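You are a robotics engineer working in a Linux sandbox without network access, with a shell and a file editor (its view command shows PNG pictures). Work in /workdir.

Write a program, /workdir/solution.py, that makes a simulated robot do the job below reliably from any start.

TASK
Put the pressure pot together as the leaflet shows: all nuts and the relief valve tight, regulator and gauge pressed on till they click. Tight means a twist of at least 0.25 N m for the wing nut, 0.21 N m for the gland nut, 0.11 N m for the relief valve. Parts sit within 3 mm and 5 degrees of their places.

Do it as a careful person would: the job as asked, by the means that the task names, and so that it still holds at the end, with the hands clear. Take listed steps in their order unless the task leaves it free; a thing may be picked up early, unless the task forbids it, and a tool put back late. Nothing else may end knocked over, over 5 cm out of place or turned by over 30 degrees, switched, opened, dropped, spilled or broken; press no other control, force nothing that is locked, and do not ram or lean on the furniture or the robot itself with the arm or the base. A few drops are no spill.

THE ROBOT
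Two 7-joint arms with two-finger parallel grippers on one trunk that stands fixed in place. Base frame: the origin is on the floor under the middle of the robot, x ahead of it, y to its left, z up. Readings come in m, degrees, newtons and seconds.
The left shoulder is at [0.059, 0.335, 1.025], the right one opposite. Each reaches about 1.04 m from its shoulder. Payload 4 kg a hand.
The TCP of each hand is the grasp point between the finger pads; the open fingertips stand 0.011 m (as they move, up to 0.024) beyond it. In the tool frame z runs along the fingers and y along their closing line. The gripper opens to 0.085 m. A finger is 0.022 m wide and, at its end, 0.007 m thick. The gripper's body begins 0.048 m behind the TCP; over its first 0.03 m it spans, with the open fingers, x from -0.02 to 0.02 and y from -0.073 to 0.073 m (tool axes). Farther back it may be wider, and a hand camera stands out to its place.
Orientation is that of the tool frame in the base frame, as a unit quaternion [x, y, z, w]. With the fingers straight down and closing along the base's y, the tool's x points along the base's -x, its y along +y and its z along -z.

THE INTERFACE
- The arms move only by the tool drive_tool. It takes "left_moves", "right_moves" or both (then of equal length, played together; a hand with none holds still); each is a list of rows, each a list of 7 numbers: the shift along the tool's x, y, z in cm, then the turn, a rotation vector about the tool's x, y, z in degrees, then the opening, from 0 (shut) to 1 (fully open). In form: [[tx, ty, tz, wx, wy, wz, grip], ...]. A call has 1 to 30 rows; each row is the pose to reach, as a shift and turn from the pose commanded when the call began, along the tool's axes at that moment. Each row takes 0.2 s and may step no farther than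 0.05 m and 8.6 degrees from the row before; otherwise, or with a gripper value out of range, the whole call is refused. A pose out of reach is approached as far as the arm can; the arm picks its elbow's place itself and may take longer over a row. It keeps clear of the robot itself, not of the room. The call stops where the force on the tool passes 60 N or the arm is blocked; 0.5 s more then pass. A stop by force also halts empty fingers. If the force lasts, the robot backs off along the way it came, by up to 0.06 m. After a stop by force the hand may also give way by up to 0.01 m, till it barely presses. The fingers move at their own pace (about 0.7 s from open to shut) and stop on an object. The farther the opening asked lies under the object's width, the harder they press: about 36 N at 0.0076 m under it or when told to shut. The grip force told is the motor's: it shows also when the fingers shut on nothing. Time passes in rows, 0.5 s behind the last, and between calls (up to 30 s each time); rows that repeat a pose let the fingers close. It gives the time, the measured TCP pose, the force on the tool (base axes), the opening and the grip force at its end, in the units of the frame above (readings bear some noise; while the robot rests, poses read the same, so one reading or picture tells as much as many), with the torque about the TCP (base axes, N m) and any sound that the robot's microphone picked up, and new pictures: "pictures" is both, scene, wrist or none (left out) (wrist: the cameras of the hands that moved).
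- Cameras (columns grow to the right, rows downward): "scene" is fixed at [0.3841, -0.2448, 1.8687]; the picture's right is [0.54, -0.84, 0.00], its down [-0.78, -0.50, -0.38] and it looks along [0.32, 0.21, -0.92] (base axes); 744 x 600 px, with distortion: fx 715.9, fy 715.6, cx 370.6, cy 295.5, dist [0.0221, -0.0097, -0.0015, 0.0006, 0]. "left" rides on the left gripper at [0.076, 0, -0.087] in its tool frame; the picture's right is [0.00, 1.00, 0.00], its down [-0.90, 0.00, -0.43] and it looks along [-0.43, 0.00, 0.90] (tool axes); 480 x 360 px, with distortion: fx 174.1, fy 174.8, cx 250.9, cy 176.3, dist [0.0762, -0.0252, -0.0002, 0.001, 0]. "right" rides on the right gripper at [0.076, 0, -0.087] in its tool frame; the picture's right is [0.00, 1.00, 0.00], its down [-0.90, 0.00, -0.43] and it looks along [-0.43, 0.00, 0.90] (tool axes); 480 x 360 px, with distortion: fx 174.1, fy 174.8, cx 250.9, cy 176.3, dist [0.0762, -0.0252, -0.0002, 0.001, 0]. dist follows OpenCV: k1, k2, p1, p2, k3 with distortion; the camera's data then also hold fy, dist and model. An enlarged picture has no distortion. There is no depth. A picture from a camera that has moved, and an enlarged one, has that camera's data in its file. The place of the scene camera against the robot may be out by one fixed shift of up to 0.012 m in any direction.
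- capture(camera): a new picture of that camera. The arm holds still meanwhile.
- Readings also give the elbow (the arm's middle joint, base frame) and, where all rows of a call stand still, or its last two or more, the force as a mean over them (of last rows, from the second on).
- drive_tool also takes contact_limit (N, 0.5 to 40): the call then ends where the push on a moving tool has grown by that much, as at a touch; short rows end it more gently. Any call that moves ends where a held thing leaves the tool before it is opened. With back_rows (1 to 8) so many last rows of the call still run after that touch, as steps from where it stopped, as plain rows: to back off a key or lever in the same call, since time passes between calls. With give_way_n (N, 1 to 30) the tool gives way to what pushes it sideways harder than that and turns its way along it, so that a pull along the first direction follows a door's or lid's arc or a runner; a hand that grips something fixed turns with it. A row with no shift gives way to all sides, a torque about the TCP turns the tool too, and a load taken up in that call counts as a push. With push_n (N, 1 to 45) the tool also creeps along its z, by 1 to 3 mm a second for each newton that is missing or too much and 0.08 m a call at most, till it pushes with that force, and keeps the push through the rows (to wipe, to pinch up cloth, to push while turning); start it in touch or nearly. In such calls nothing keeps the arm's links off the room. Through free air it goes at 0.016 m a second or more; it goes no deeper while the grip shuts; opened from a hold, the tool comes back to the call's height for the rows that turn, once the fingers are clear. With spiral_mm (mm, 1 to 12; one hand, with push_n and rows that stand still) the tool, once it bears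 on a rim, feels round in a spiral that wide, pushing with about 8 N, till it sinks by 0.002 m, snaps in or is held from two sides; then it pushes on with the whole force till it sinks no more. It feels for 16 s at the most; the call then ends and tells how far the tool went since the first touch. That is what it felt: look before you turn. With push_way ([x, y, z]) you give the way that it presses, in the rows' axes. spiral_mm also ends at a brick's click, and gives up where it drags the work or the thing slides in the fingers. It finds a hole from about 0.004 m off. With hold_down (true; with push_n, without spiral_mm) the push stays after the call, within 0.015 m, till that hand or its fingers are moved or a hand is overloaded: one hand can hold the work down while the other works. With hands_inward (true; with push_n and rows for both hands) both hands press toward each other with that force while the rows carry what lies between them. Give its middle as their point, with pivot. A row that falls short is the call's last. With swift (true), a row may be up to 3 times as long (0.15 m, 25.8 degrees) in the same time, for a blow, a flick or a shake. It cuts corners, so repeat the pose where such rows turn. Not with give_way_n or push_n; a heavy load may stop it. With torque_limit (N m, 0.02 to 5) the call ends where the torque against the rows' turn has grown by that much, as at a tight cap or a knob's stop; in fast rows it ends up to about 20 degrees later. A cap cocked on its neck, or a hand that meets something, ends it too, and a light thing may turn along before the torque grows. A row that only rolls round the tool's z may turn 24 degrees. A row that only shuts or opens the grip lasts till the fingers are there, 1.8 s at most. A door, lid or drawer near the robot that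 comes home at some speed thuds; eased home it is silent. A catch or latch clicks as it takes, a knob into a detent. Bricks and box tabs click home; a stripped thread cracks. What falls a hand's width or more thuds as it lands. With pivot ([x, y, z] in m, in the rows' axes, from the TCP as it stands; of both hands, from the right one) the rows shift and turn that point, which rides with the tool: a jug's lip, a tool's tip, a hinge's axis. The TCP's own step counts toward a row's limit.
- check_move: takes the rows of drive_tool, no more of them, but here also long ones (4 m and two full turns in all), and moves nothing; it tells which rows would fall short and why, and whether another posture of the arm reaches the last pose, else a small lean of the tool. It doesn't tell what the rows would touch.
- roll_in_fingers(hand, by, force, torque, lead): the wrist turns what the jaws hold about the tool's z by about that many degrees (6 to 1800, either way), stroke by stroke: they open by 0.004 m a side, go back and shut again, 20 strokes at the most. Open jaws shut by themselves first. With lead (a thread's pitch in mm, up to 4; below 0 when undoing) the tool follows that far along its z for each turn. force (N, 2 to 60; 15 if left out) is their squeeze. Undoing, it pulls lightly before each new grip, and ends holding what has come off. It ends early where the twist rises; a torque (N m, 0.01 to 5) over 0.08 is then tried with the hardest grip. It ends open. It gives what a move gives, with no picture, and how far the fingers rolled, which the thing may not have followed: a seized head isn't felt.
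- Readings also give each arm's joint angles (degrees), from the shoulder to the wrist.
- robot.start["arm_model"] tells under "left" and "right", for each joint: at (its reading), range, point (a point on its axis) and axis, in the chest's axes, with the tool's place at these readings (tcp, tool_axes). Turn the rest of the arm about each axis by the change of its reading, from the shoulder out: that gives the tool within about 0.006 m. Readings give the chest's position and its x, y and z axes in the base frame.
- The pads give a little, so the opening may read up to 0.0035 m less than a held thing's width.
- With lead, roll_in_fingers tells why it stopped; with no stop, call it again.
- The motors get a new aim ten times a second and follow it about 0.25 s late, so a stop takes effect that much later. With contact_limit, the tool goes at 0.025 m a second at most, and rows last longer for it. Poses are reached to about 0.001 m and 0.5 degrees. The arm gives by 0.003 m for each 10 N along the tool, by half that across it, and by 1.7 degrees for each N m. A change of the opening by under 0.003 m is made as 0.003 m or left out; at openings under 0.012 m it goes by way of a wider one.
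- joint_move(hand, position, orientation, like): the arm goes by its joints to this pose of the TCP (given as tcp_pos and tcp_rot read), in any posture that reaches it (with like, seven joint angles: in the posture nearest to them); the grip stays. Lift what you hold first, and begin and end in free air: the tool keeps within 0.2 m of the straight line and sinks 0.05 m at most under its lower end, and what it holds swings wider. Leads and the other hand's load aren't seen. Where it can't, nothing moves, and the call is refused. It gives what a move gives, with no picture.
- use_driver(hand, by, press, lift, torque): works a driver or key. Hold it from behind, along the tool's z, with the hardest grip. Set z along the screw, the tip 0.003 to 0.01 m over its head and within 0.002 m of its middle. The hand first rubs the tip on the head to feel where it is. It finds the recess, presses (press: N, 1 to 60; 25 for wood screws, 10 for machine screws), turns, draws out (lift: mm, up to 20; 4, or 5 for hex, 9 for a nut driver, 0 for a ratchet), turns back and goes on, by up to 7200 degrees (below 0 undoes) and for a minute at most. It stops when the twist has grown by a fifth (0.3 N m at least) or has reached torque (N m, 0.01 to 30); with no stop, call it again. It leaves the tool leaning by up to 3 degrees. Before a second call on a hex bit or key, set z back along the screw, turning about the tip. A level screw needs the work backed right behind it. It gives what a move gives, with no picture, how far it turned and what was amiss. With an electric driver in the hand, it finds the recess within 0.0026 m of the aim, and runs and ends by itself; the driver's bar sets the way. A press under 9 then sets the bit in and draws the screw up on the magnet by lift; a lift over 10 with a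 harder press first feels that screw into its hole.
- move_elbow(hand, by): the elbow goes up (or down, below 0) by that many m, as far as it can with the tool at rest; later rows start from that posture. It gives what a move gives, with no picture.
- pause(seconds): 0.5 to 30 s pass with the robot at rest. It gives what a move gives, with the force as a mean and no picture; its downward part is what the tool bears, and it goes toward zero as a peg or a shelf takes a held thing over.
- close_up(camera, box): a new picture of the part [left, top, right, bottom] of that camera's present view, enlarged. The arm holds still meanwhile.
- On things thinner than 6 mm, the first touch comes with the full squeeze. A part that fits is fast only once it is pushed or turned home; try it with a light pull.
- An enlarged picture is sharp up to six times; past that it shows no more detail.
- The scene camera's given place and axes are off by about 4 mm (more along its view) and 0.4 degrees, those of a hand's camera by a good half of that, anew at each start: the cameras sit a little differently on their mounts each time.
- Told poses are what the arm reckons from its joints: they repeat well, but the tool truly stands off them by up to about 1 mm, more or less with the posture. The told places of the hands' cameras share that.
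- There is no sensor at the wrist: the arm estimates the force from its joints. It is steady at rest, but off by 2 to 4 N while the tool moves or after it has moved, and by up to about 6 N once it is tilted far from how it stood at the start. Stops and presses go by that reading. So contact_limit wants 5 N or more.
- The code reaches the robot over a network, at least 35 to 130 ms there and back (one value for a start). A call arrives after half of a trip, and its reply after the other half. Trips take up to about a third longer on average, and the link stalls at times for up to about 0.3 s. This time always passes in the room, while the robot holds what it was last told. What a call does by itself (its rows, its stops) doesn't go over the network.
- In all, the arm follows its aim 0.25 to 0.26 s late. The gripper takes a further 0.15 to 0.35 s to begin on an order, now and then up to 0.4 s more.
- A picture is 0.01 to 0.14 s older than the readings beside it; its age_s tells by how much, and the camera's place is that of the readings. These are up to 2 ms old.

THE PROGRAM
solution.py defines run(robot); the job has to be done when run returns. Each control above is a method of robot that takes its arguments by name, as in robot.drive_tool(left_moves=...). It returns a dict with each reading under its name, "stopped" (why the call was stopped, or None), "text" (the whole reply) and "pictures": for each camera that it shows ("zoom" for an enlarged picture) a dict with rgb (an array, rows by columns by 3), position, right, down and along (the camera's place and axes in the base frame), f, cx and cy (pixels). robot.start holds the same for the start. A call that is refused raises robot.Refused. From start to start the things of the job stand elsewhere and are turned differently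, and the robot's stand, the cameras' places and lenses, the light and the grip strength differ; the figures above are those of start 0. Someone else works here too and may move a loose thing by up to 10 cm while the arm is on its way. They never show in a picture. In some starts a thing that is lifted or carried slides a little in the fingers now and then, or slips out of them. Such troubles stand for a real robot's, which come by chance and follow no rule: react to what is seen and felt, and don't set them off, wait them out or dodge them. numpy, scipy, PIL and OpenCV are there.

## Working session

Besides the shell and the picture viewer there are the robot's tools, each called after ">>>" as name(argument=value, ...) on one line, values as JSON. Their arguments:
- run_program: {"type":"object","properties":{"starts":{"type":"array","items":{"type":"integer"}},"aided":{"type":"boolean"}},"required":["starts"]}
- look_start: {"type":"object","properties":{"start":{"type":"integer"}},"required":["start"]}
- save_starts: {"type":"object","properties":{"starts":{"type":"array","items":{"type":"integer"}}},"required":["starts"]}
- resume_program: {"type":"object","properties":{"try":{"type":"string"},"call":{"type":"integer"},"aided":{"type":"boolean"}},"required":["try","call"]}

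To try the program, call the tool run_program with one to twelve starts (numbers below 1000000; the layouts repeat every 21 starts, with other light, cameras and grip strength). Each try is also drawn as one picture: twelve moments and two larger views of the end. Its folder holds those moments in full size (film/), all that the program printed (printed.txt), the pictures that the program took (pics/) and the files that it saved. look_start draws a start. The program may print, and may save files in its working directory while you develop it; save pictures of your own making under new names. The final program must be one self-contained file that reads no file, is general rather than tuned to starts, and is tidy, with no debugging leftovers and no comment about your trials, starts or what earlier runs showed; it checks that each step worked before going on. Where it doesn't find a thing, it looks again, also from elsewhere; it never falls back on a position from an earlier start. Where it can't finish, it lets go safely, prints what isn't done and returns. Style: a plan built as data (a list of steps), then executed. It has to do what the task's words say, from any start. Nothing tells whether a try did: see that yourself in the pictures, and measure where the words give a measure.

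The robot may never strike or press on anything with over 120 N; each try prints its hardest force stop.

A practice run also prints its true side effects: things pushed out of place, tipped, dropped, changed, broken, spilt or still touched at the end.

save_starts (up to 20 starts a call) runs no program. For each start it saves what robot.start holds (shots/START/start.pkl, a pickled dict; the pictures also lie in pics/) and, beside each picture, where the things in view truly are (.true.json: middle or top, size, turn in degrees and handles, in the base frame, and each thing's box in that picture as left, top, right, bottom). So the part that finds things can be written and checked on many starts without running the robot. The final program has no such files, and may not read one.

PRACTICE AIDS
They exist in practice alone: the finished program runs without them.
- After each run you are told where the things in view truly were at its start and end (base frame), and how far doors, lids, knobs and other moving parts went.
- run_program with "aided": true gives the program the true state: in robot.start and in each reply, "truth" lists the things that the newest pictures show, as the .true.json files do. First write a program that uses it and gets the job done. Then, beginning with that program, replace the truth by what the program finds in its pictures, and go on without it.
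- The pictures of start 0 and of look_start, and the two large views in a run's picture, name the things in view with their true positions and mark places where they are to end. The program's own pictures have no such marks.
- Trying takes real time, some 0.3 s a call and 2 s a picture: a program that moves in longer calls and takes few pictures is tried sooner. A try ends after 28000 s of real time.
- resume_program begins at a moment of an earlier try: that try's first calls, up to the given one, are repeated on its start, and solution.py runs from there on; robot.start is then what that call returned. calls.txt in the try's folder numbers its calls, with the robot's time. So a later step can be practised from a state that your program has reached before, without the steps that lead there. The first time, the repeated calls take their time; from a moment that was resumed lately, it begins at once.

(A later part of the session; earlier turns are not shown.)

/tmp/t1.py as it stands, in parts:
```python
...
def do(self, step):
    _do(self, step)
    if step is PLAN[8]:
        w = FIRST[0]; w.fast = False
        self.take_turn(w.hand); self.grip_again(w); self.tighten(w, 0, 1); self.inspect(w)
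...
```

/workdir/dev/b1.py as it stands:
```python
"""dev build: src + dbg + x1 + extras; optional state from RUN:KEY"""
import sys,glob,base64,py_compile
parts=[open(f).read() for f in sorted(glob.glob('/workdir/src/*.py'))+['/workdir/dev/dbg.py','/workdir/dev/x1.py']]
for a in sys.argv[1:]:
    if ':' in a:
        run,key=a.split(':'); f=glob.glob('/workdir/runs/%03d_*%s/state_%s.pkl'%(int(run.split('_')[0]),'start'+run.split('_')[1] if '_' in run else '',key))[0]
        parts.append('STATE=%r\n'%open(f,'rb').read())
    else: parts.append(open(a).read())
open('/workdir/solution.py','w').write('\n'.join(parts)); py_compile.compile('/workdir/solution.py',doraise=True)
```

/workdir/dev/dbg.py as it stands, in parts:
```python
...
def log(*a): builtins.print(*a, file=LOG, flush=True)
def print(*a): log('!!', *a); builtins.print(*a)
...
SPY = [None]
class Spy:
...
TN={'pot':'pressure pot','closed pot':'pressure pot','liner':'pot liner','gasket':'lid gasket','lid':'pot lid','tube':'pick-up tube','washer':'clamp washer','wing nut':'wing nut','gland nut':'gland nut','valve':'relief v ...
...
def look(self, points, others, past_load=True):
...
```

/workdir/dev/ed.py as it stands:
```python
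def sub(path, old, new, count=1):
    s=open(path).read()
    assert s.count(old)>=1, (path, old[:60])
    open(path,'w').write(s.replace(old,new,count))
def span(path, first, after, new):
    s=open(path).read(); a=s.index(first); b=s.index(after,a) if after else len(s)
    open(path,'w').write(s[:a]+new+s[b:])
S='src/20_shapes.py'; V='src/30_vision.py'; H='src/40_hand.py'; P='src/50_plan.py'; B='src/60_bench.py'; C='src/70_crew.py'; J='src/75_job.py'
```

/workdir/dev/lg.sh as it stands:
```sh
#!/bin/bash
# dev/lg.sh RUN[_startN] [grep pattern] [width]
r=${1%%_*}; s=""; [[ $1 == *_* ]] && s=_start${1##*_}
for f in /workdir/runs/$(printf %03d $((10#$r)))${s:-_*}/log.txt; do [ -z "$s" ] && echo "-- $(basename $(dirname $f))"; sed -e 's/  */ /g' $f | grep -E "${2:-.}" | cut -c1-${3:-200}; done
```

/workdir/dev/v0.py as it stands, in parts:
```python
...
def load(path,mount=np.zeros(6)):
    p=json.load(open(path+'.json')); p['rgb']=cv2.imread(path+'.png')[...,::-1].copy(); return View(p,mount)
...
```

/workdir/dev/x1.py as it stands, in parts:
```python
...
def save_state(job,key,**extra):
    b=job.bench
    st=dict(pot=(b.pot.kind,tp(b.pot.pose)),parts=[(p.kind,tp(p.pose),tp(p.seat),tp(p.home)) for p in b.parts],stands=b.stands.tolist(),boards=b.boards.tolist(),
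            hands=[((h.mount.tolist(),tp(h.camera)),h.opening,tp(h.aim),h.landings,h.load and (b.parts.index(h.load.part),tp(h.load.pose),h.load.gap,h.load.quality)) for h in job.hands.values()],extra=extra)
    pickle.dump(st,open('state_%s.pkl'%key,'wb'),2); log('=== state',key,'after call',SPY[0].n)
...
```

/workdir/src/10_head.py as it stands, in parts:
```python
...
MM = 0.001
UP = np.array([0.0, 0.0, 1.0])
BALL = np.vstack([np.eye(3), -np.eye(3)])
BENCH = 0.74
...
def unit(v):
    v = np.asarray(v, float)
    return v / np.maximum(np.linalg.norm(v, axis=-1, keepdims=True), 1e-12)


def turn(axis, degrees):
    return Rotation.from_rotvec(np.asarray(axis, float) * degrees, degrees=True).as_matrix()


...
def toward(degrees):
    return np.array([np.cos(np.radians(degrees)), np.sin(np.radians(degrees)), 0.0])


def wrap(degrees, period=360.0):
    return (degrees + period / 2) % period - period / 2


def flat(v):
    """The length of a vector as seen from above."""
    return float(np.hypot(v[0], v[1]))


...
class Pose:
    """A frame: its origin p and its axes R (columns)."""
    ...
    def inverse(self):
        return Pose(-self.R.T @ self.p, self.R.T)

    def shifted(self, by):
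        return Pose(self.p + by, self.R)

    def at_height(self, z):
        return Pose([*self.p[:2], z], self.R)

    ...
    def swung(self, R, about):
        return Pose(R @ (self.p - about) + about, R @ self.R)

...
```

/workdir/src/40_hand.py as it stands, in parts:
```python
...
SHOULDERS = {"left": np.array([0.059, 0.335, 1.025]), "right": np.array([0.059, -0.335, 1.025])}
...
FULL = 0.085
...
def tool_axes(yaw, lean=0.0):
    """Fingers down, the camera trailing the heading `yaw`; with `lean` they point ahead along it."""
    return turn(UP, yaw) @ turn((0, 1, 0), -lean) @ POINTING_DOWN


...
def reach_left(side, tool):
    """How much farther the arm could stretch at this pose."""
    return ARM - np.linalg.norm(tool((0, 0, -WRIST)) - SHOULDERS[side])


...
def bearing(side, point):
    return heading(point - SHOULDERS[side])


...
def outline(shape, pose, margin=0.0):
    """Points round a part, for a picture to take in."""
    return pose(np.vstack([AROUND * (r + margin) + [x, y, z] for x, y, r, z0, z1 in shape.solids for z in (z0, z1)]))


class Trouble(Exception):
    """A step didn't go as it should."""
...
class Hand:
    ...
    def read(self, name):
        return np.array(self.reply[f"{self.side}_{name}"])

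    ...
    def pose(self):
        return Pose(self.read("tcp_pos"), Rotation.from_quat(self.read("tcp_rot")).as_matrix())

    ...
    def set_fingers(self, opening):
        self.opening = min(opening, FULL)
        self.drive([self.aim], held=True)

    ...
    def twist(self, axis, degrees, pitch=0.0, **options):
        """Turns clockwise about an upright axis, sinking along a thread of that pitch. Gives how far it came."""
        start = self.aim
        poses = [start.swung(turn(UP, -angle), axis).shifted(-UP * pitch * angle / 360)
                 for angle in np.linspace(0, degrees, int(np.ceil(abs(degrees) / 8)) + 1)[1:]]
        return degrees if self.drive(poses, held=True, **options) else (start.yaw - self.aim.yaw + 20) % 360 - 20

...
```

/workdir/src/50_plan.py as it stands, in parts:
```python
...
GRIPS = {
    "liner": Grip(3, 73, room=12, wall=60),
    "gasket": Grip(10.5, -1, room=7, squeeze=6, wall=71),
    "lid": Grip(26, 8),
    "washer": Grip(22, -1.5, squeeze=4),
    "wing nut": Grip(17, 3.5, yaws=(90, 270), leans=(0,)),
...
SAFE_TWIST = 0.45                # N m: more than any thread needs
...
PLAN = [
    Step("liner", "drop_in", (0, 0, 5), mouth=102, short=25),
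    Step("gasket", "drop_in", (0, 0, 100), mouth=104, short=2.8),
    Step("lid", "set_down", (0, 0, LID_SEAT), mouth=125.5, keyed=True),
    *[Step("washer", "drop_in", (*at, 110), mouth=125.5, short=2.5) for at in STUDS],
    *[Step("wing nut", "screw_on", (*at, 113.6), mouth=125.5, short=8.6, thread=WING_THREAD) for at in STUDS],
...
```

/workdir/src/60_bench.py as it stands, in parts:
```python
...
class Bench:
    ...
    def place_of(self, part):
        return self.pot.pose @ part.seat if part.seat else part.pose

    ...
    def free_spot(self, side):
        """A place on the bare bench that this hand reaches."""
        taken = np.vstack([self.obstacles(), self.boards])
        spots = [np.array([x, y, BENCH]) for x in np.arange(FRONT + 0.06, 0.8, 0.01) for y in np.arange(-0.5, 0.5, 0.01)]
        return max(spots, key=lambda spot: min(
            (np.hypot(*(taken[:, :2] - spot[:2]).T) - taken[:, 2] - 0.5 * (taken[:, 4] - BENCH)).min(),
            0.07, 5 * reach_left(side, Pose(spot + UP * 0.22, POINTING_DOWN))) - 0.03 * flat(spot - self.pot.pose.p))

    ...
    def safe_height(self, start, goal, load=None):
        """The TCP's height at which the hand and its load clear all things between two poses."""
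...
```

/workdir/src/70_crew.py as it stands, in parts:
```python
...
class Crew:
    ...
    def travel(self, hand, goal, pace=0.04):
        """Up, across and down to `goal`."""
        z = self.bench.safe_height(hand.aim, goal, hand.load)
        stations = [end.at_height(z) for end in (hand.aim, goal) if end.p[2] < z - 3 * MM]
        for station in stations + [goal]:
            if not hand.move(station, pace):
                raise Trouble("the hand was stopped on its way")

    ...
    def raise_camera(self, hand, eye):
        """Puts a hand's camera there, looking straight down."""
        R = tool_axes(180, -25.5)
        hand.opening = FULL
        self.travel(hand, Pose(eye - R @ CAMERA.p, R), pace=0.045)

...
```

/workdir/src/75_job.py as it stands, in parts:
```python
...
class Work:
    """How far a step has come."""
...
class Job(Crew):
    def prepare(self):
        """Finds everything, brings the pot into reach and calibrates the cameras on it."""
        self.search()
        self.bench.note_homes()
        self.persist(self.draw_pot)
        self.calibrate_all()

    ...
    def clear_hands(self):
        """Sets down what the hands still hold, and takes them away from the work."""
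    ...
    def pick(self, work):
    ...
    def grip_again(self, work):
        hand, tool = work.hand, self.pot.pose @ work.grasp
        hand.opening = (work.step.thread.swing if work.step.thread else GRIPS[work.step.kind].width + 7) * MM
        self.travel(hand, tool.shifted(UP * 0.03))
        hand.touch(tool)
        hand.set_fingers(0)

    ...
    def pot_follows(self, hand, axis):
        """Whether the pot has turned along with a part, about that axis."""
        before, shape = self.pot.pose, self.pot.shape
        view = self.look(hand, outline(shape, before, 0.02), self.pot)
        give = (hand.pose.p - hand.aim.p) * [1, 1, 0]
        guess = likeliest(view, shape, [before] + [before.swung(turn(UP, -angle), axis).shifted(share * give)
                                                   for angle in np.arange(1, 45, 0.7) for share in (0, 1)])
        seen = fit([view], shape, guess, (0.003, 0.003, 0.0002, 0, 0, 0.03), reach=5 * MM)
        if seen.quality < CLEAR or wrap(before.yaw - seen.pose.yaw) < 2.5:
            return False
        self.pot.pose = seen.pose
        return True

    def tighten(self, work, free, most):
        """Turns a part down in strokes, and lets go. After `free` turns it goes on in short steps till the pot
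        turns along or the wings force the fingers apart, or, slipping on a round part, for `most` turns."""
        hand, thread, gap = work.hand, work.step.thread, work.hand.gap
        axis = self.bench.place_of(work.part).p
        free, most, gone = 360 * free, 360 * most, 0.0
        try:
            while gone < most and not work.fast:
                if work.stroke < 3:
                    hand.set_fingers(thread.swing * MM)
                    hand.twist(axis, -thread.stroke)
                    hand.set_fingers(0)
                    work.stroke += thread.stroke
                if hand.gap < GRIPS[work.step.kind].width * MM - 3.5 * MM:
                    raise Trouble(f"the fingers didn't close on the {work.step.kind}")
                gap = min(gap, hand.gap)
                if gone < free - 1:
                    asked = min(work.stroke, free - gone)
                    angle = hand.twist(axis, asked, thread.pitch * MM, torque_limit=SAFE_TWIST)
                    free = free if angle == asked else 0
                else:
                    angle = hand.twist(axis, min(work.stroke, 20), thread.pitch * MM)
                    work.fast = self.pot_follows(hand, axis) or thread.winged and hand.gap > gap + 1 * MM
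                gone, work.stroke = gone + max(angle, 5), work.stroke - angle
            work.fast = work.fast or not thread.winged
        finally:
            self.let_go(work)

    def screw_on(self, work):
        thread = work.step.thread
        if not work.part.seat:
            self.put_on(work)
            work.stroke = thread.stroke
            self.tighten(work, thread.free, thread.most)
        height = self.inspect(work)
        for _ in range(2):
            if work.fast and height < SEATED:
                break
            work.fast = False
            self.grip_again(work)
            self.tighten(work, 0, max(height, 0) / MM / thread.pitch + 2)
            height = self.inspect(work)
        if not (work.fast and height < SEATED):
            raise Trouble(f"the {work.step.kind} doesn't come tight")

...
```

```bash
cd /workdir; dev/lg.sh 30_112 | tail -40 | cut -c1-160; dev/lg.sh 30_112 "pot_follows|inspect (closed|wing)" 120
```

```text
 #516 t966 r n3 (493.4 -43.1 882.0) yaw-156.6 ln0.2 F -2 2 -1 Mz 0.66 gap17.3/41 q85,-21 
 fit100 pot_follows closed pot (565.9 -1.5 740.0) yaw -30.1 tilt 0.0 q0.85 d+0.5-0.5-0.1 TRUE-0.9+0.5+0.0 y+0 t0
 #519 t970 r n3 (494.1 -42.5 881.9) yaw-177.0 ln0.1 F -1 4 0 Mz 0.53 gap17.3/41 q85,-38 
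 fit101 pot_follows closed pot (572.2 -12.8 739.9) yaw -39.1 tilt 0.0 q0.85 d+0.0+0.5-0.2 TRUE-1.2+0.8+0.1 y+0 t0
 #522 t974 r n1 (494.1 -42.6 881.9) yaw-177.4 ln0.4 F -1 0 -1 Mz 0.02 gap46.0/0 q85,-38 
> inspect wing nut
 #523 t975 r n2 (494.0 -44.6 925.3) yaw-177.9 ln0.2 F -0 -1 -1 Mz 0.04 gap46.0/0 q81,-38 
 #524 t976 r n1 (494.0 -44.2 925.5) yaw-177.9 ln0.2 F -0 -0 -0 Mz 0.00 gap46.0/0 q81,-38 
 fit102 inspect closed pot (572.1 -12.8 739.7) yaw -39.1 tilt 0.0 q0.85 d-0.1+0.0-0.2 TRUE-1.1+0.8+0.3 y+0 t0
 tries 0.83 0.83 0.83 0.83
 fit103 inspect wing nut (494.6 -42.4 855.0) yaw -57.4 tilt 0.4 q0.83 d+0.0+0.0+1.7 TRUE-0.6+0.4-1.0 y+0 t0
> grip_again wing nut
 #528 t981 r n10 (639.0 -62.7 925.5) yaw120.8 ln0.2 F 0 -1 -2 Mz -0.04 gap46.0/0 q49,-83 
 #529 t981 r n1 (639.2 -62.7 910.6) yaw120.8 ln0.2 F -0 -1 -0 Mz 0.09 gap46.0/0 q50,-83 
 #530 t983 r n1 con=7 (639.2 -63.1 880.8) yaw120.8 ln0.2 F 0 1 1 Mz 0.08 gap46.0/0 q54,-83 
 #531 t984 r n1 (637.8 -63.1 880.4) yaw121.6 ln0.3 F -2 -2 0 Mz 0.48 gap16.7/40 q53,-82 
> tighten wing nut 
 #532 t986 r n3 (637.3 -62.6 880.4) yaw101.8 ln0.2 F -4 1 -1 Mz 0.40 gap17.3/41 q54,-100 
 fit104 pot_follows closed pot (610.2 14.7 739.7) yaw -74.7 tilt 0.0 q0.55 d-0.3-0.7-0.0 TRUE-1.2+1.3+0.3 y+5 t0
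 #535 t989 r n1 (637.2 -62.6 880.5) yaw101.6 ln0.4 F 0 0 -1 Mz -0.11 gap46.0/0 q53,-100 
> inspect wing nut
 #536 t990 r n2 (639.8 -63.7 925.3) yaw101.0 ln0.4 F 0 0 -1 Mz 0.07 gap46.0/0 q49,-101 
 #537 t991 r n1 (639.7 -63.5 925.3) yaw101.1 ln0.4 F 0 0 0 Mz 0.08 gap46.0/0 q49,-101 
 fit105 inspect closed pot (610.4 13.8 739.6) yaw -75.7 tilt 0.0 q0.54 d+0.2-0.9-0.1 TRUE-1.4+2.2+0.4 y+6 t0
 tries 0.28 0.28 0.28 0.29
 fit106 inspect wing nut (630.9 -66.7 857.9) yaw 8.4 tilt 0.3 q0.29 d+0.0+0.0+4.7 TRUE+6.1+4.7-3.9 y+34 t0
FAILED Traceback (most recent call last):
 File "solution.py", line 1751, in run
 job.do(step); save_state(job,i+1,next=i+1)
 ~~~~~~^^^^^^
 File "solution.py", line 1735, in do
 self.take_turn(w.hand); self.grip_again(w); self.tighten(w, 0, 1); self.inspect(w)
 ~~~~~~~~~~~~^^^
 File "solution.py", line 1697, in g
 try: return f(self, *a, **k)
 ~^^^^^^^^^^^^^^^
 File "solution.py", line 1464, in inspect
 raise Lost(part)
<run_path>.Lost: the wing nut isn't where it was
 #541 t996 r n14 (359.6 -429.5 1030.0) yaw-180.0 ln0.3 F 0 1 -1 Mz 0.02 gap46.0/0 q107,18 
 fit77 pot_follows closed pot (577.8 3.9 740.0) yaw -16.4 tilt 0.0 q0.96 d-0.1+0.5+0.0 TRUE+0.2-0.9-0.0 y+0 t0
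> inspect wing nut
 fit78 inspect closed pot (577.8 4.1 740.1) yaw -16.5 tilt 0.0 q0.81 d-0.0+0.2+0.1 TRUE+0.2-1.1-0.1 y+1 t0
 fit79 inspect wing nut (657.4 -19.6 853.8) yaw 85.5 tilt 0.6 q0.81 d+0.0-0.1+0.1 TRUE-0.4+0.6-0.8 y+0 t0
 fit88 pot_follows closed pot (564.4 -1.0 740.1) yaw -27.7 tilt 0.0 q0.91 d-0.2-0.3+0.0 TRUE-0.4+0.0-0.1 y-0 t0
> inspect wing nut
 fit89 inspect closed pot (563.9 -0.6 740.1) yaw -28.2 tilt 0.0 q0.85 d-0.6+0.4+0.0 TRUE+0.1-0.4-0.1 y+0 t0
 fit90 inspect wing nut (561.3 82.4 854.9) yaw 14.0 tilt 0.3 q0.77 d+0.0+0.0+1.2 TRUE-0.3-0.4-0.9 y+0 t0
 fit99 pot_follows closed pot (565.4 -1.4 740.0) yaw -28.9 tilt 0.0 q0.87 d+0.1-0.1-0.1 TRUE-1.4+0.4-0.0 y-0 t0
 fit100 pot_follows closed pot (565.9 -1.5 740.0) yaw -30.1 tilt 0.0 q0.85 d+0.5-0.5-0.1 TRUE-0.9+0.5+0.0 y+0 t0
 fit101 pot_follows closed pot (572.2 -12.8 739.9) yaw -39.1 tilt 0.0 q0.85 d+0.0+0.5-0.2 TRUE-1.2+0.8+0.1 y+0 t0
> inspect wing nut
 fit102 inspect closed pot (572.1 -12.8 739.7) yaw -39.1 tilt 0.0 q0.85 d-0.1+0.0-0.2 TRUE-1.1+0.8+0.3 y+0 t0
 fit103 inspect wing nut (494.6 -42.4 855.0) yaw -57.4 tilt 0.4 q0.83 d+0.0+0.0+1.7 TRUE-0.6+0.4-1.0 y+0 t0
 fit104 pot_follows closed pot (610.2 14.7 739.7) yaw -74.7 tilt 0.0 q0.55 d-0.3-0.7-0.0 TRUE-1.2+1.3+0.3 y+5 t0
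> inspect wing nut
 fit105 inspect closed pot (610.4 13.8 739.6) yaw -75.7 tilt 0.0 q0.54 d+0.2-0.9-0.1 TRUE-1.4+2.2+0.4 y+6 t0
 fit106 inspect wing nut (630.9 -66.7 857.9) yaw 8.4 tilt 0.3 q0.29 d+0.0+0.0+4.7 TRUE+6.1+4.7-3.9 y+34 t0
```

```bash
cd /workdir; dev/lg.sh 30_113 | sed -n '/=== state 12/,$p' | head -60 | cut -c1-260
```

```text
=== state 12 after call 865
> press_on gauge
> pick gauge
 #866 t1470 l n15 (360.9 430.6 1028.4) yaw179.9 ln0.3 F 2 -1 0 Mz 0.02 gap26.4/0 q107,20 
 #868 t1475 r n14 (569.2 -9.4 955.4) yaw-89.8 ln0.2 F 1 0 -1 Mz 0.04 gap51.2/0 q56,43 
 scan 0.99
 fit143 locate gauge (570.2 65.2 747.1) yaw -2.0 tilt 0.0 q0.99 d+0.0-0.0-0.9 TRUE-1.2+0.8+0.9 y-0 t0
 #871 t1478 r n2 (569.9 65.5 953.6) yaw-89.8 ln0.1 F 0 1 -1 Mz -0.11 gap51.2/0 q41,41 
 #872 t1479 r n1 (569.5 66.3 939.2) yaw-89.8 ln0.1 F 1 1 -0 Mz -0.04 gap51.2/0 q43,41 
 #874 t1483 r n6 (570.6 64.6 815.3) yaw-91.9 ln0.2 F 0 -1 -1 Mz 0.03 gap51.2/0 q55,35 
 scan 0.90
 fit144 locate gauge (569.8 66.0 747.6) yaw -2.2 tilt 0.0 q0.95 d-0.1+0.1+0.4 TRUE-0.8-0.0+0.4 y+0 t0
 fit145 settle gauge (570.2 65.2 746.7) yaw -1.6 tilt 0.0 q0.80 d+0.4-0.8-0.9 TRUE-1.2+0.8+1.3 y-0 t0
 fit146 settle gauge (569.8 66.1 747.8) yaw -2.2 tilt 0.0 q0.94 d-0.4+0.9-0.2 TRUE-0.8-0.1+0.2 y+0 t0
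 #877 t1486 r n1 con=7 (570.2 65.6 792.1) yaw-92.3 ln0.1 F 2 0 -1 Mz 0.04 gap51.2/0 q55,34 
 #878 t1488 r n1 (569.9 66.2 793.1) yaw-92.3 ln0.1 F 2 -0 1 Mz 0.07 gap40.8/36 q55,34 
 tries 0.92 0.92 0.92
 fit147 check_load gauge (570.0 66.5 747.7) yaw -2.2 tilt 0.0 q0.92 d+0.2+0.4-0.1 TRUE+0.0-0.5+0.3 y+0 t0
 #881 t1490 r n2 (569.6 65.8 806.2) yaw-92.3 ln0.1 F 2 -0 -4 Mz -0.09 gap40.8/36 q55,35 
> line_up right gauge
 #882 t1492 r n8 (570.9 66.0 970.6) yaw-92.3 ln0.2 F 0 0 -1 Mz -0.06 gap0.0/25 q38,40 heard: thud | stopped in row 8 (right hand): the held thing left the tool; the commanded pose is now the measured 
!! trouble: the hand was stopped on its way
> recover
> search
 #883 t1496 r n16 (360.2 -430.9 1029.9) yaw179.9 ln0.3 F 0 -1 -1 Mz 0.06 gap0.0/25 q107,18 heard: thud
 #884 t1499 l n11 (469.0 65.8 1008.9) yaw180.0 ln25.5 F 1 0 0 Mz -0.29 gap85.2/0 q103,-61 
 assign gauge | next ['0.13 (572 130)']
 #887 t1504 l n12 (359.5 429.9 1031.9) yaw-179.7 ln0.1 F 2 -0 0 Mz -0.25 gap85.2/0 q107,19 
 #889 t1507 l n8 (518.3 238.4 1057.3) yaw179.9 ln25.4 F -0 -0 -0 Mz -0.26 gap85.2/0 q104,-21 
 #895 t1512 r n8 (518.9 -239.7 1058.2) yaw179.9 ln25.7 F 2 -1 -1 Mz 0.06 gap85.2/0 q104,-24 
 assign gauge | next []
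 #901 t1517 l n6 (629.0 360.5 1058.6) yaw179.9 ln25.5 F 1 -1 1 Mz -0.19 gap85.2/0 q87,6 
 #907 t1522 r n6 (628.9 -361.0 1059.1) yaw-180.0 ln25.2 F -0 0 -1 Mz 0.08 gap85.2/0 q86,-4 
 assign gauge | next ['0.17 (596 -167)']
 #913 t1526 l n8 (468.3 159.8 1058.6) yaw179.9 ln25.7 F 2 1 -1 Mz -0.35 gap85.2/0 q106,-41 
 #919 t1532 r n8 (468.0 -159.9 1058.3) yaw179.9 ln25.3 F 2 -0 -1 Mz -0.08 gap85.2/0 q105,-44 
 assign gauge | next []
!! trouble: can't find the gauge
> recover
> search
 #925 t1538 r n10 (360.3 -430.3 1029.9) yaw-179.8 ln0.3 F 1 1 -1 Mz -0.05 gap85.2/0 q107,19 
 #926 t1539 l n5 (468.2 66.2 1008.0) yaw179.9 ln25.5 F 1 0 0 Mz -0.12 gap85.2/0 q103,-61 
 assign gauge | next []
 #929 t1544 l n12 (359.7 430.4 1030.4) yaw179.9 ln0.4 F 2 -1 -1 Mz -0.08 gap85.2/0 q107,19 
 #930 t1546 l n8 (518.8 239.7 1058.5) yaw179.9 ln25.3 F 0 1 -1 Mz -0.35 gap85.2/0 q104,-20 
 #936 t1552 r n8 (519.4 -239.1 1059.1) yaw-179.9 ln25.5 F 1 0 0 Mz -0.08 gap85.2/0 q103,-23 
 assign gauge | next []
 #942 t1558 l n6 (629.0 361.0 1059.2) yaw179.9 ln25.3 F 1 0 -1 Mz -0.14 gap85.2/0 q87,6 
 #948 t1563 r n6 (629.3 -360.4 1058.5) yaw-180.0 ln25.5 F 0 -1 -1 Mz 0.09 gap85.2/0 q87,-1 
 assign gauge | next ['0.18 (596 -167)']
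 #954 t1568 l n8 (468.4 159.9 1058.1) yaw180.0 ln25.7 F 1 1 0 Mz -0.23 gap85.2/0 q106,-41 
 #960 t1574 r n8 (469.0 -159.8 1058.7) yaw-179.9 ln25.7 F 3 1 -1 Mz -0.04 gap85.2/0 q106,-43 
 assign gauge | next []
!! trouble: can't find the gauge
> recover
> search
 #966 t1581 r n10 (359.2 -429.8 1030.7) yaw-180.0 ln0.2 F -0 -0 -0 Mz -0.10 gap85.2/0 q107,19 
 #967 t1582 l n5 (468.8 66.0 1008.7) yaw180.0 ln25.7 F -0 0 0 Mz -0.14 gap85.2/0 q103,-61 
 assign gauge | next []
 #970 t1587 l n12 (360.3 430.5 1029.9) yaw179.9 ln0.3 F 1 -1 0 Mz -0.23 gap85.2/0 q107,20 
```

```bash
cd /workdir; cat > /tmp/e6.py <<'EOF'
exec(open('dev/ed.py').read())
span(J,'            while gone < most and not work.fast:','            work.fast = work.fast or not thread.winged','''            while gone < most and not work.fast:
                if work.stroke < 3:
                    hand.set_fingers(thread.swing * MM)
                    hand.twist(axis, -thread.stroke)
                    hand.set_fingers(0)
                    work.stroke += thread.stroke
                    if hand.gap < (GRIPS[work.step.kind].width - 3.5) * MM:
                        raise Trouble(f"the fingers didn't close on the {work.step.kind}")
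                else:
                    running = gone < free - 1
                    asked = min(work.stroke, free - gone if running else 20)
                    angle = hand.twist(axis, asked, thread.pitch * MM, **({"torque_limit": SAFE_TWIST} if running else {}))
                    gone, work.stroke, free = gone + max(angle, 5), work.stroke - angle, free if angle == asked else 0
                gap = min(gap, hand.gap)
                if gone > free + 1:
                    work.fast = self.pot_follows(hand, axis) or thread.winged and hand.gap > gap + 1 * MM
''')
sub(J,"outline(shape, before, 0.02), self.pot)\n        give","outline(shape, before, 0.04), self.pot)\n        give")
sub(J,"np.arange(1, 45, 0.7) for share","np.arange(1, 50, 0.7) for share")
sub(J,'''            work.fast = False
            self.grip_again(work)
''','''            lag = wrap(work.part.seat.yaw + 90 - work.grasp.yaw, 180) * thread.winged
            work.grasp, work.stroke, work.fast = work.grasp.swung(turn(UP, lag), work.part.seat.p), work.stroke + lag, False
            self.grip_again(work)
''')
EOF
python3 /tmp/e6.py; cat > dev/drop.py <<'EOF'

def truth_of(kind, before):
    ts = SPY[0].fresh.get(TN[kind], [])
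    ts = [t for t in ts if all(flat(np.array(t['centre']) - p) > 0.004 for p in before)]
    return ts[0] if ts else None

def run(robot):
    robot=Spy(robot); job=Job(robot); b=job.bench
    rng=np.random.default_rng(int(abs(robot.start['left_tcp_pos'][0])*1e6))
    try:
        job.prepare()
        for step in PLAN[:3]: job.do(step)
        save_state(job,3,next=3)
        for k,(step,part) in enumerate(list(zip(PLAN,b.parts))[3:]):
            try:
                work=Work(step,part); hand=job.pick(work); load=hand.load
                h=rng.choice([0.02,0.06,0.13,-1]) if part.kind!='tube' else rng.choice([0.03,0.14])
                way=np.sign(SHOULDERS[hand.side][1])
                spot=b.free_spot(hand.side) if h>0 else job.pot.pose.p+toward(rng.uniform(0,360))*0.062+UP*0.11
                if h>0 and spot[0]<0.64: spot=np.array([0.70,way*rng.uniform(0.15,0.4),BENCH])
                hh=h if h>0 else 0.035
                R=hand.aim.R@load.pose.R
                v=unit((job.pot.pose.p-spot)*[1,1,0])*(0.012 if h>0 else 0.004)
                start=Pose(spot+UP*hh-v*2,R)@load.pose.inverse()
                job.travel(hand,start)
                rows=[]
                for i in range(1,6):
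                    s=hand.aim.inverse()@start.shifted(v*i); rows.append([*(100*s.p),0,0,0,min(1,(load.gap+0.02)/FULL)])
                hand.reply=robot.drive_tool(**{hand.side+'_moves':np.array(rows).tolist()}); hand.aim=hand.pose; hand.at_rest=False; hand.landings=0
                hand.load=None; hand.opening=FULL
                others=[b.place_of(p).p for p in b.parts if p.kind==part.kind and p is not part]
                part.pose=Pose(spot); part.missing=True
                job.raise_camera(hand,np.array([np.clip(spot[0]-0.1,0.5,0.7),spot[1],BENCH+0.38]))
                corners=np.array([(x,y,0) for x in (1,-1) for y in (1,-1)])
                job.look(hand,spot+corners*0.15); t=truth_of(part.kind,others)
                if not t: job.look(hand,spot+corners*0.5); t=truth_of(part.kind,others)
                if not t: log('DROP',part.kind,'h%.0f'%(h*1000),'gone'); part.pose=None; part.missing=False; continue
                c=np.array(t['centre']); log('DROP',part.kind,'h%.0f'%(h*1000),'went %.0f'%(flat(c-spot)*1000),'tilt',t['tilt'],'z',t['foot_top_z'],'at',t['centre'][:2],'yaw',t['yaw'])
                part.pose=Pose([*c[:2],t['foot_top_z'][0]-(0.13 if part.kind=='tube' else 0)]); part.missing=False
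                if c[2]>0.7 and 0.4<c[0]<0.85:
                    for roll in (180,90,270):
                        tool=Pose(c+UP*0.075,tool_axes(bearing(hand.side,c)+roll))
                        tool=tool.at_height(max(tool.p[2],b.safe_height(tool,tool)))
                        if reach_left(hand.side,tool)>0:
                            job.travel(hand,tool); job.look(hand,c+BALL*(0.09 if part.kind=='tube' else 0.045))
                save_state(job,4+k,next=4+k)
            except Trouble as e:
                log('!!',part.kind,e)
                for h_ in job.hands.values(): h_.load=None
                part.missing=False
        log('ALL DONE')
    except Exception:
        log('FAILED',traceback.format_exc()); builtins.print('FAILED')
    job.clear_hands(); robot.capture(camera='scene')
EOF
python3 dev/b1.py dev/drop.py
```

```text
(no output)
```

>>> run_program(starts=[114,115,116,117,118,119], aided=true)

```text
start 114: the program ran to its end; ended at 463 s after 329 calls; force stops 0; side effects: none; picture: runs/031_start114/film.png
truly, at the start (base frame, m): pressure pot middle [0.694, -0.022, 0.803], turned -97.0 degrees; pot liner middle [0.809, -0.222, 0.787], turned -91.0 degrees; lid gasket middle [0.773, -0.397, 0.754], turned -96.0 degrees; pot lid middle [0.77, 0.244, 0.757], turned -91.0 degrees; pick-up tube middle [0.569, 0.377, 0.824], turned -87.0 degrees; clamp washer middle [0.579, -0.189, 0.758], turned -102.0 degrees; clamp washer middle [0.566, -0.253, 0.758], turned -102.0 degrees; clamp washer middle [0.553, -0.316, 0.758], turned -102.0 degrees; wing nut middle [0.633, -0.2, 0.758], turned -102.0 degrees; wing nut middle [0.62, -0.264, 0.758], turned -102.0 degrees; wing nut middle [0.607, -0.327, 0.758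], turned -102.0 degrees; gland nut middle [0.573, 0.314, 0.756], turned -87.0 degrees; relief valve middle [0.576, 0.262, 0.766], turned -87.0 degrees; air regulator middle [0.578, 0.214, 0.777], turned -87.0 degrees; air gauge middle [0.582, 0.148, 0.766], turned -87.0 degrees; fittings block middle [0.576, 0.257, 0.762], turned -87.0 degrees
truly, at the end (base frame, m): pressure pot middle [0.578, -0.002, 0.803], turned -99.0 degrees; pot liner middle [0.578, -0.002, 0.792], turned -101.0 degrees; lid gasket middle [0.577, -0.003, 0.842], turned -45.0 degrees; pot lid middle [0.578, -0.002, 0.861], turned -99.0 degrees; pick-up tube middle [0.569, 0.377, 0.824], turned -87.0 degrees; clamp washer middle [0.702, -0.38, 0.742], turned -97.0 degrees; clamp washer middle [0.706, -0.26, 0.742], turned -93.0 degrees; clamp washer middle [0.516, 0.018, 0.852], turned -114.0 degrees; wing nut middle [0.704, -0.413, 0.75], turned -99.0 degrees; wing nut middle [0.623, -0.262, 0.755], turned -99.0 degrees; wing nut middle [0.707, -0.263, 0.754], turned -101.0 degrees; gland nut middle [0.573, 0.314, 0.756], turned -87.0 degrees; relief valve middle [0.576, 0.262, 0.766], turned -87.0 degrees; air regulator middle [0.578, 0.214, 0.777], turned -87.0 degrees; air gauge middle [0.582, 0.148, 0.766], turned -87.0 degrees; fittings block middle [0.576, 0.257, 0.762], turned -87.0 degrees
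FAILED

start 115: the program ran to its end; ended at 794 s after 584 calls; force stops 0; side effects: none; picture: runs/031_start115/film.png
truly, at the start (base frame, m): pressure pot middle [0.753, 0.031, 0.803], turned -83.0 degrees; pot liner middle [0.754, -0.217, 0.787], turned -90.0 degrees; lid gasket middle [0.797, -0.394, 0.754], turned -94.0 degrees; pot lid middle [0.763, 0.289, 0.757], turned -91.0 degrees; pick-up tube middle [0.546, 0.333, 0.824], turned -91.0 degrees; clamp washer middle [0.577, -0.196, 0.758], turned -88.0 degrees; clamp washer middle [0.58, -0.261, 0.758], turned -88.0 degrees; clamp washer middle [0.582, -0.326, 0.758], turned -88.0 degrees; wing nut middle [0.632, -0.194, 0.758], turned -88.0 degrees; wing nut middle [0.635, -0.259, 0.758], turned -88.0 degrees; wing nut middle [0.637, -0.324, 0.758], turned -88.0 degrees; gland nut middle [0.544, 0.27, 0.756], turned -91.0 degrees; relief valve middle [0.543, 0.218, 0.766], turned -91.0 degrees; air regulator middle [0.542, 0.169, 0.777], turned -91.0 degrees; air gauge middle [0.54, 0.103, 0.766], turned -91.0 degrees; nut board middle [0.608, -0.26, 0.748], turned -88.0 degrees
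truly, at the end (base frame, m): pressure pot middle [0.571, -0.014, 0.803], turned -82.0 degrees; pot liner middle [0.572, -0.015, 0.792], turned -23.0 degrees; lid gasket middle [0.57, -0.016, 0.844], turned -127.0 degrees; pot lid middle [0.571, -0.014, 0.863], turned -82.0 degrees; pick-up tube middle [0.649, 0.117, 0.747], turned -33.0 degrees; clamp washer middle [0.707, -0.363, 0.746], turned -89.0 degrees; clamp washer middle [0.703, -0.358, 0.742], turned -94.0 degrees; clamp washer middle [0.62, 0.027, 0.855], turned -86.0 degrees; wing nut middle [0.706, -0.281, 0.75], turned -88.0 degrees; wing nut middle [0.537, -0.072, 0.863], turned -88.0 degrees; wing nut middle [0.707, -0.365, 0.758], turned -83.0 degrees; gland nut middle [0.711, 0.183, 0.748], turned -93.0 degrees; relief valve middle [0.544, 0.044, 0.871], turned -93.0 degrees; air regulator middle [0.629, 0.232, 0.752], turned -15.0 degrees; air gauge middle [0.514, 0.119, 0.766], turned -134.0 degrees; fittings block middle [0.543, 0.213, 0.762], turned -91.0 degrees
trouble: the lid doesn't go on

start 116: the program ran to its end; ended at 721 s after 493 calls; force stops 0; side effects: pp regulator on the floor; picture: runs/031_start116/film.png
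truly, at the start (base frame, m): pressure pot middle [0.674, -0.008, 0.803], turned -81.0 degrees; pot liner middle [0.768, -0.219, 0.787], turned -93.0 degrees; lid gasket middle [0.77, -0.38, 0.754], turned -90.0 degrees; pot lid middle [0.771, 0.297, 0.757], turned -67.0 degrees; pick-up tube middle [0.567, 0.395, 0.824], turned -94.0 degrees; clamp washer middle [0.579, -0.218, 0.758], turned -85.0 degrees; clamp washer middle [0.584, -0.282, 0.758], turned -85.0 degrees; clamp washer middle [0.589, -0.347, 0.758], turned -85.0 degrees; wing nut middle [0.634, -0.213, 0.758], turned -85.0 degrees; wing nut middle [0.639, -0.278, 0.758], turned -85.0 degrees; wing nut middle [0.644, -0.343, 0.758], turned -85.0 degrees; gland nut middle [0.563, 0.332, 0.756], turned -94.0 degrees; relief valve middle [0.56, 0.28, 0.766], turned -94.0 degrees; air regulator middle [0.557, 0.232, 0.777], turned -94.0 degrees; air gauge middle [0.552, 0.165, 0.766], turned -94.0 degrees; nut board middle [0.612, -0.28, 0.748], turned -85.0 degrees
truly, at the end (base frame, m): pressure pot middle [0.577, -0.017, 0.803], turned -81.0 degrees; pot liner middle [0.577, -0.018, 0.792], turned -67.0 degrees; lid gasket middle [0.576, -0.018, 0.842], turned -37.0 degrees; pot lid middle [0.576, -0.017, 0.861], turned -81.0 degrees; pick-up tube middle [0.65, 0.105, 0.747], turned -39.0 degrees; clamp washer middle [0.534, -0.066, 0.852], turned -97.0 degrees; clamp washer middle [0.703, -0.392, 0.742], turned -76.0 degrees; clamp washer middle [0.7, -0.349, 0.742], turned -66.0 degrees; wing nut middle [0.706, -0.263, 0.75], turned -82.0 degrees; wing nut middle [0.703, -0.296, 0.75], turned -85.0 degrees; wing nut middle [0.68, -0.271, 0.748], turned -90.0 degrees; gland nut middle [0.622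, 0.184, 0.748], turned -93.0 degrees; relief valve middle [0.693, 0.209, 0.75], turned -135.0 degrees; air regulator middle [0.271, -0.039, 0.012], turned -131.0 degrees; air gauge middle [0.61, -0.011, 0.871], turned -168.0 degrees; fittings block middle [0.559, 0.275, 0.762], turned -94.0 degrees
trouble: the liner isn't where it was

start 117: the program ran to its end; ended at 769 s after 538 calls; force stops 0; side effects: none; picture: runs/031_start117/film.png
truly, at the start (base frame, m): pressure pot middle [0.744, -0.01, 0.803], turned -76.0 degrees; pot liner middle [0.716, -0.213, 0.787], turned -100.0 degrees; lid gasket middle [0.764, -0.394, 0.754], turned -80.0 degrees; pot lid middle [0.768, 0.259, 0.757], turned -86.0 degrees; pick-up tube middle [0.554, 0.366, 0.824], turned -92.0 degrees; clamp washer middle [0.528, -0.219, 0.758], turned -84.0 degrees; clamp washer middle [0.536, -0.284, 0.758], turned -84.0 degrees; clamp washer middle [0.543, -0.349, 0.758], turned -84.0 degrees; wing nut middle [0.583, -0.213, 0.758], turned -84.0 degrees; wing nut middle [0.59, -0.278, 0.758], turned -84.0 degrees; wing nut middle [0.598, -0.342, 0.758], turned -84.0 degrees; gland nut middle [0.552, 0.303, 0.756], turned -92.0 degrees; relief valve middle [0.551, 0.251, 0.766], turned -92.0 degrees; air regulator middle [0.549, 0.203, 0.777], turned -92.0 degrees; air gauge middle [0.547, 0.136, 0.766], turned -92.0 degrees; nut board middle [0.563, -0.281, 0.748], turned -84.0 degrees
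truly, at the end (base frame, m): pressure pot middle [0.57, -0.021, 0.803], turned -78.0 degrees; pot liner middle [0.57, -0.021, 0.792], turned -100.0 degrees; lid gasket middle [0.57, -0.022, 0.842], turned -22.0 degrees; pot lid middle [0.569, -0.021, 0.861], turned -78.0 degrees; pick-up tube middle [0.693, 0.067, 0.747], turned -174.0 degrees; clamp washer middle [0.726, -0.202, 0.742], turned -96.0 degrees; clamp washer middle [0.525, -0.071, 0.852], turned -70.0 degrees; clamp washer middle [0.703, -0.272, 0.742], turned -89.0 degrees; wing nut middle [0.706, -0.222, 0.75], turned -83.0 degrees; wing nut middle [0.692, -0.108, 0.75], turned -84.0 degrees; wing nut middle [0.704, -0.293, 0.751], turned -83.0 degrees; gland nut middle [0.698, 0.163, 0.748], turned -79.0 degrees; relief valve middle [0.67, 0.25, 0.758], turned -100.0 degrees; air regulator middle [0.626, 0.401, 0.752], turned -27.0 degrees; air gauge middle [0.671, 0.314, 0.758], turned -78.0 degrees; fittings block middle [0.55, 0.246, 0.762], turned -92.0 degrees
trouble: the hand was stopped on its way
trouble: the hand was stopped on its way

start 118: the program ran to its end; ended at 665 s after 467 calls; force stops 0; side effects: none; picture: runs/031_start118/film.png
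truly, at the start (base frame, m): pressure pot middle [0.748, -0.004, 0.803], turned -84.0 degrees; pot liner middle [0.784, -0.206, 0.787], turned -117.0 degrees; lid gasket middle [0.722, -0.424, 0.754], turned -92.0 degrees; pot lid middle [0.762, 0.254, 0.757], turned -94.0 degrees; pick-up tube middle [0.575, 0.328, 0.824], turned -93.0 degrees; clamp washer middle [0.542, -0.183, 0.758], turned -92.0 degrees; clamp washer middle [0.539, -0.248, 0.758], turned -92.0 degrees; clamp washer middle [0.537, -0.313, 0.758], turned -92.0 degrees; wing nut middle [0.597, -0.186, 0.758], turned -92.0 degrees; wing nut middle [0.594, -0.251, 0.758], turned -92.0 degrees; wing nut middle [0.591, -0.316, 0.758], turned -92.0 degrees; gland nut middle [0.572, 0.265, 0.756], turned -93.0 degrees; relief valve middle [0.569, 0.213, 0.766], turned -93.0 degrees; air regulator middle [0.567, 0.165, 0.777], turned -93.0 degrees; air gauge middle [0.564, 0.098, 0.766], turned -93.0 degrees; nut board middle [0.567, -0.249, 0.748], turned -92.0 degrees
truly, at the end (base frame, m): pressure pot middle [0.571, -0.022, 0.803], turned -85.0 degrees; pot liner middle [0.572, -0.023, 0.792], turned -81.0 degrees; lid gasket middle [0.571, -0.022, 0.842], turned -42.0 degrees; pot lid middle [0.571, -0.022, 0.861], turned -85.0 degrees; pick-up tube middle [0.66, 0.207, 0.75], turned -113.0 degrees; clamp washer middle [0.633, -0.001, 0.852], turned -87.0 degrees; clamp washer middle [0.533, 0.032, 0.852], turned -84.0 degrees; clamp washer middle [0.731, -0.227, 0.742], turned -95.0 degrees; wing nut middle [0.619, -0.065, 0.86], turned -85.0 degrees; wing nut middle [0.57, -0.233, 0.758], turned -97.0 degrees; wing nut middle [0.743, -0.399, 0.756], turned -45.0 degrees; gland nut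 middle [0.502, -0.026, 0.862], turned -96.0 degrees; relief valve middle [0.567, 0.046, 0.86], turned -66.0 degrees; air regulator middle [0.797, -0.231, 0.752], turned -153.0 degrees; air gauge middle [0.635, -0.022, 0.869], turned -47.0 degrees; fittings block middle [0.569, 0.208, 0.762], turned -93.0 degrees

start 119: the program ran to its end; ended at 701 s after 496 calls; force stops 0; side effects: none; picture: runs/031_start119/film.png
truly, at the start (base frame, m): pressure pot middle [0.761, 0.02, 0.803], turned -77.0 degrees; pot liner middle [0.796, -0.203, 0.787], turned -115.0 degrees; lid gasket middle [0.761, -0.416, 0.754], turned -108.0 degrees; pot lid middle [0.766, 0.27, 0.757], turned -73.0 degrees; pick-up tube middle [0.587, 0.42, 0.824], turned -93.0 degrees; clamp washer middle [0.554, -0.191, 0.758], turned -94.0 degrees; clamp washer middle [0.549, -0.256, 0.758], turned -94.0 degrees; clamp washer middle [0.544, -0.321, 0.758], turned -94.0 degrees; wing nut middle [0.609, -0.196, 0.758], turned -94.0 degrees; wing nut middle [0.604, -0.26, 0.758], turned -94.0 degrees; wing nut middle [0.599, -0.325, 0.758], turned -94.0 degrees; gland nut middle [0.583, 0.357, 0.756], turned -93.0 degrees; relief valve middle [0.58, 0.305, 0.766], turned -93.0 degrees; air regulator middle [0.578, 0.256, 0.777], turned -93.0 degrees; air gauge middle [0.574, 0.19, 0.766], turned -93.0 degrees; nut board middle [0.577, -0.258, 0.748], turned -94.0 degrees
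truly, at the end (base frame, m): pressure pot middle [0.571, -0.021, 0.803], turned -80.0 degrees; pot liner middle [0.57, -0.02, 0.792], turned -105.0 degrees; lid gasket middle [0.57, -0.021, 0.842], turned -54.0 degrees; pot lid middle [0.571, -0.021, 0.861], turned -80.0 degrees; pick-up tube middle [0.649, 0.126, 0.747], turned 129.0 degrees; clamp washer middle [0.708, -0.165, 0.746], turned -85.0 degrees; clamp washer middle [0.71, -0.17, 0.742], turned -82.0 degrees; clamp washer middle [0.692, -0.18, 0.744], turned -106.0 degrees; wing nut middle [0.704, -0.334, 0.75], turned -94.0 degrees; wing nut middle [0.565, 0.045, 0.86], turned -94.0 degrees; wing nut middle [0.514, -0.049, 0.86], turned -88.0 degrees; gland nut middle [0.72, 0.186, 0.748], turned -88.0 degrees; relief valve middle [0.723, 0.249, 0.75], turned -170.0 degrees; air regulator middle [0.673, 0.428, 0.769], turned -96.0 degrees; air gauge middle [0.719, 0.359, 0.758], turned -97.0 degrees; fittings block middle [0.58, 0.3, 0.762], turned -93.0 degrees
```

```bash
cd /workdir; grep -h "^DROP" runs/031*/log.txt | sed -e 's/wing nut/wing/; s/gland nut/gland/; s/ at .*//; s/^DROP //' | sort -k1,1 -k2,2 | awk '{k=$1" "$2; s[k]=s[k]"  "$4"mm/t"$6"/"substr($8,4,3)} END{for(k in s) print k":"s[k]}' | sort; dev/lg.sh 31 "^!!|FAILED|Error" 150; dev/lg.sh 31_114 | tail -12 | cut -c1-150
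```

```text
gauge h-1000:  39mm/t90/849  5mm/t0/854  83mm/t63/732
gauge h20:  10mm/t0/74,
gauge h60:  15mm/t0/74,
gland h-1000:  7mm/t18/849
gland h130:  4mm/t0/74,  63mm/t0/74,  7mm/t0/74,
gland h20:  8mm/t0/74,
regulator h-1000:  259mm/t90/.01  273mm/t90/73,
regulator h20:  53mm/t90/73,
regulator h60:  60mm/t90/73,
tube h140:  25mm/t0/74,  93mm/t88/734
tube h30:  66mm/t88/734  73mm/t88/733  79mm/t88/733
valve h-1000:  2mm/t1/853  28mm/t90/846
valve h20:  11mm/t0/74,
valve h60:  32mm/t90/738  36mm/t90/736
washer h-1000:  2mm/t0/85,  2mm/t1/853  3mm/t0/85,  3mm/t0/85,  3mm/t0/85,  5mm/t0/85,
washer h130:  11mm/t0/74,
washer h20:  16mm/t0/74,  8mm/t0/74,  9mm/t0/74,  9mm/t0/74,  9mm/t0/744
washer h60:  13mm/t0/74,  13mm/t0/74,  16mm/t0/74,  6mm/t0/74,  7mm/t12/739  8mm/t0/744
wing h-1000:  3mm/t0/85,  3mm/t0/85,  5mm/t0/85,  5mm/t27/845
wing h130:  26mm/t90/735  6mm/t0/74,  8mm/t0/748  89mm/t0/74,
wing h20:  15mm/t0/74,  16mm/t0/74,  9mm/t0/74,
wing h60:  12mm/t4/739  13mm/t0/74,  16mm/t0/74,  199mm/t0/748
-- 031_start114
!! wing nut the hand was stopped on its way
FAILED Traceback (most recent call last):
AttributeError: 'NoneType' object has no attribute 'p'
-- 031_start115
!! trouble: the lid doesn't go on
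-- 031_start116
!! trouble: the liner isn't where it was
-- 031_start117
!! trouble: the hand was stopped on its way
!! trouble: the hand was stopped on its way
-- 031_start118
!! wing nut the wing nut isn't where it was
-- 031_start119
!! regulator the hand was stopped on its way
 #322 t452 r n2 (606.8 -326.9 791.8) yaw-102.3 ln0.1 F -0 1 1 Mz -0.05 gap16.8/37 q83,63 
 #323 t454 r n2 (606.8 -326.6 832.9) yaw-102.3 ln0.1 F 2 -2 2 Mz 0.08 gap16.8/38 q81,64 
 #324 t455 r n5 (711.4 -270.0 832.1) yaw-102.3 ln0.1 F 0 0 2 Mz -0.04 gap16.8/37 q51,64 
 #325 t456 r n2 (711.2 -270.2 788.3) yaw-102.3 ln0.1 F -0 0 1 Mz -0.08 gap16.8/38 q53,63 
 #326 t458 r n5 (684.4 -216.5 788.8) yaw-102.3 ln0.0 F -1 0 1 Mz -0.08 gap36.8/0 q60,57 
FAILED Traceback (most recent call last):
 File "solution.py", line 1759, in run
 others=[b.place_of(p).p for p in b.parts if p.kind==part.kind and p is not part]
 ^^^^^^^^^^^^^^^
AttributeError: 'NoneType' object has no attribute 'p'
 #327 t459 r n2 (684.4 -216.1 832.9) yaw-102.3 ln0.1 F 2 -1 2 Mz 0.02 gap85.3/0 q57,58 
 #328 t462 r n13 (359.7 -430.4 1029.9) yaw179.9 ln0.3 F 0 -3 2 Mz 0.05 gap85.3/0 q107,19 
```

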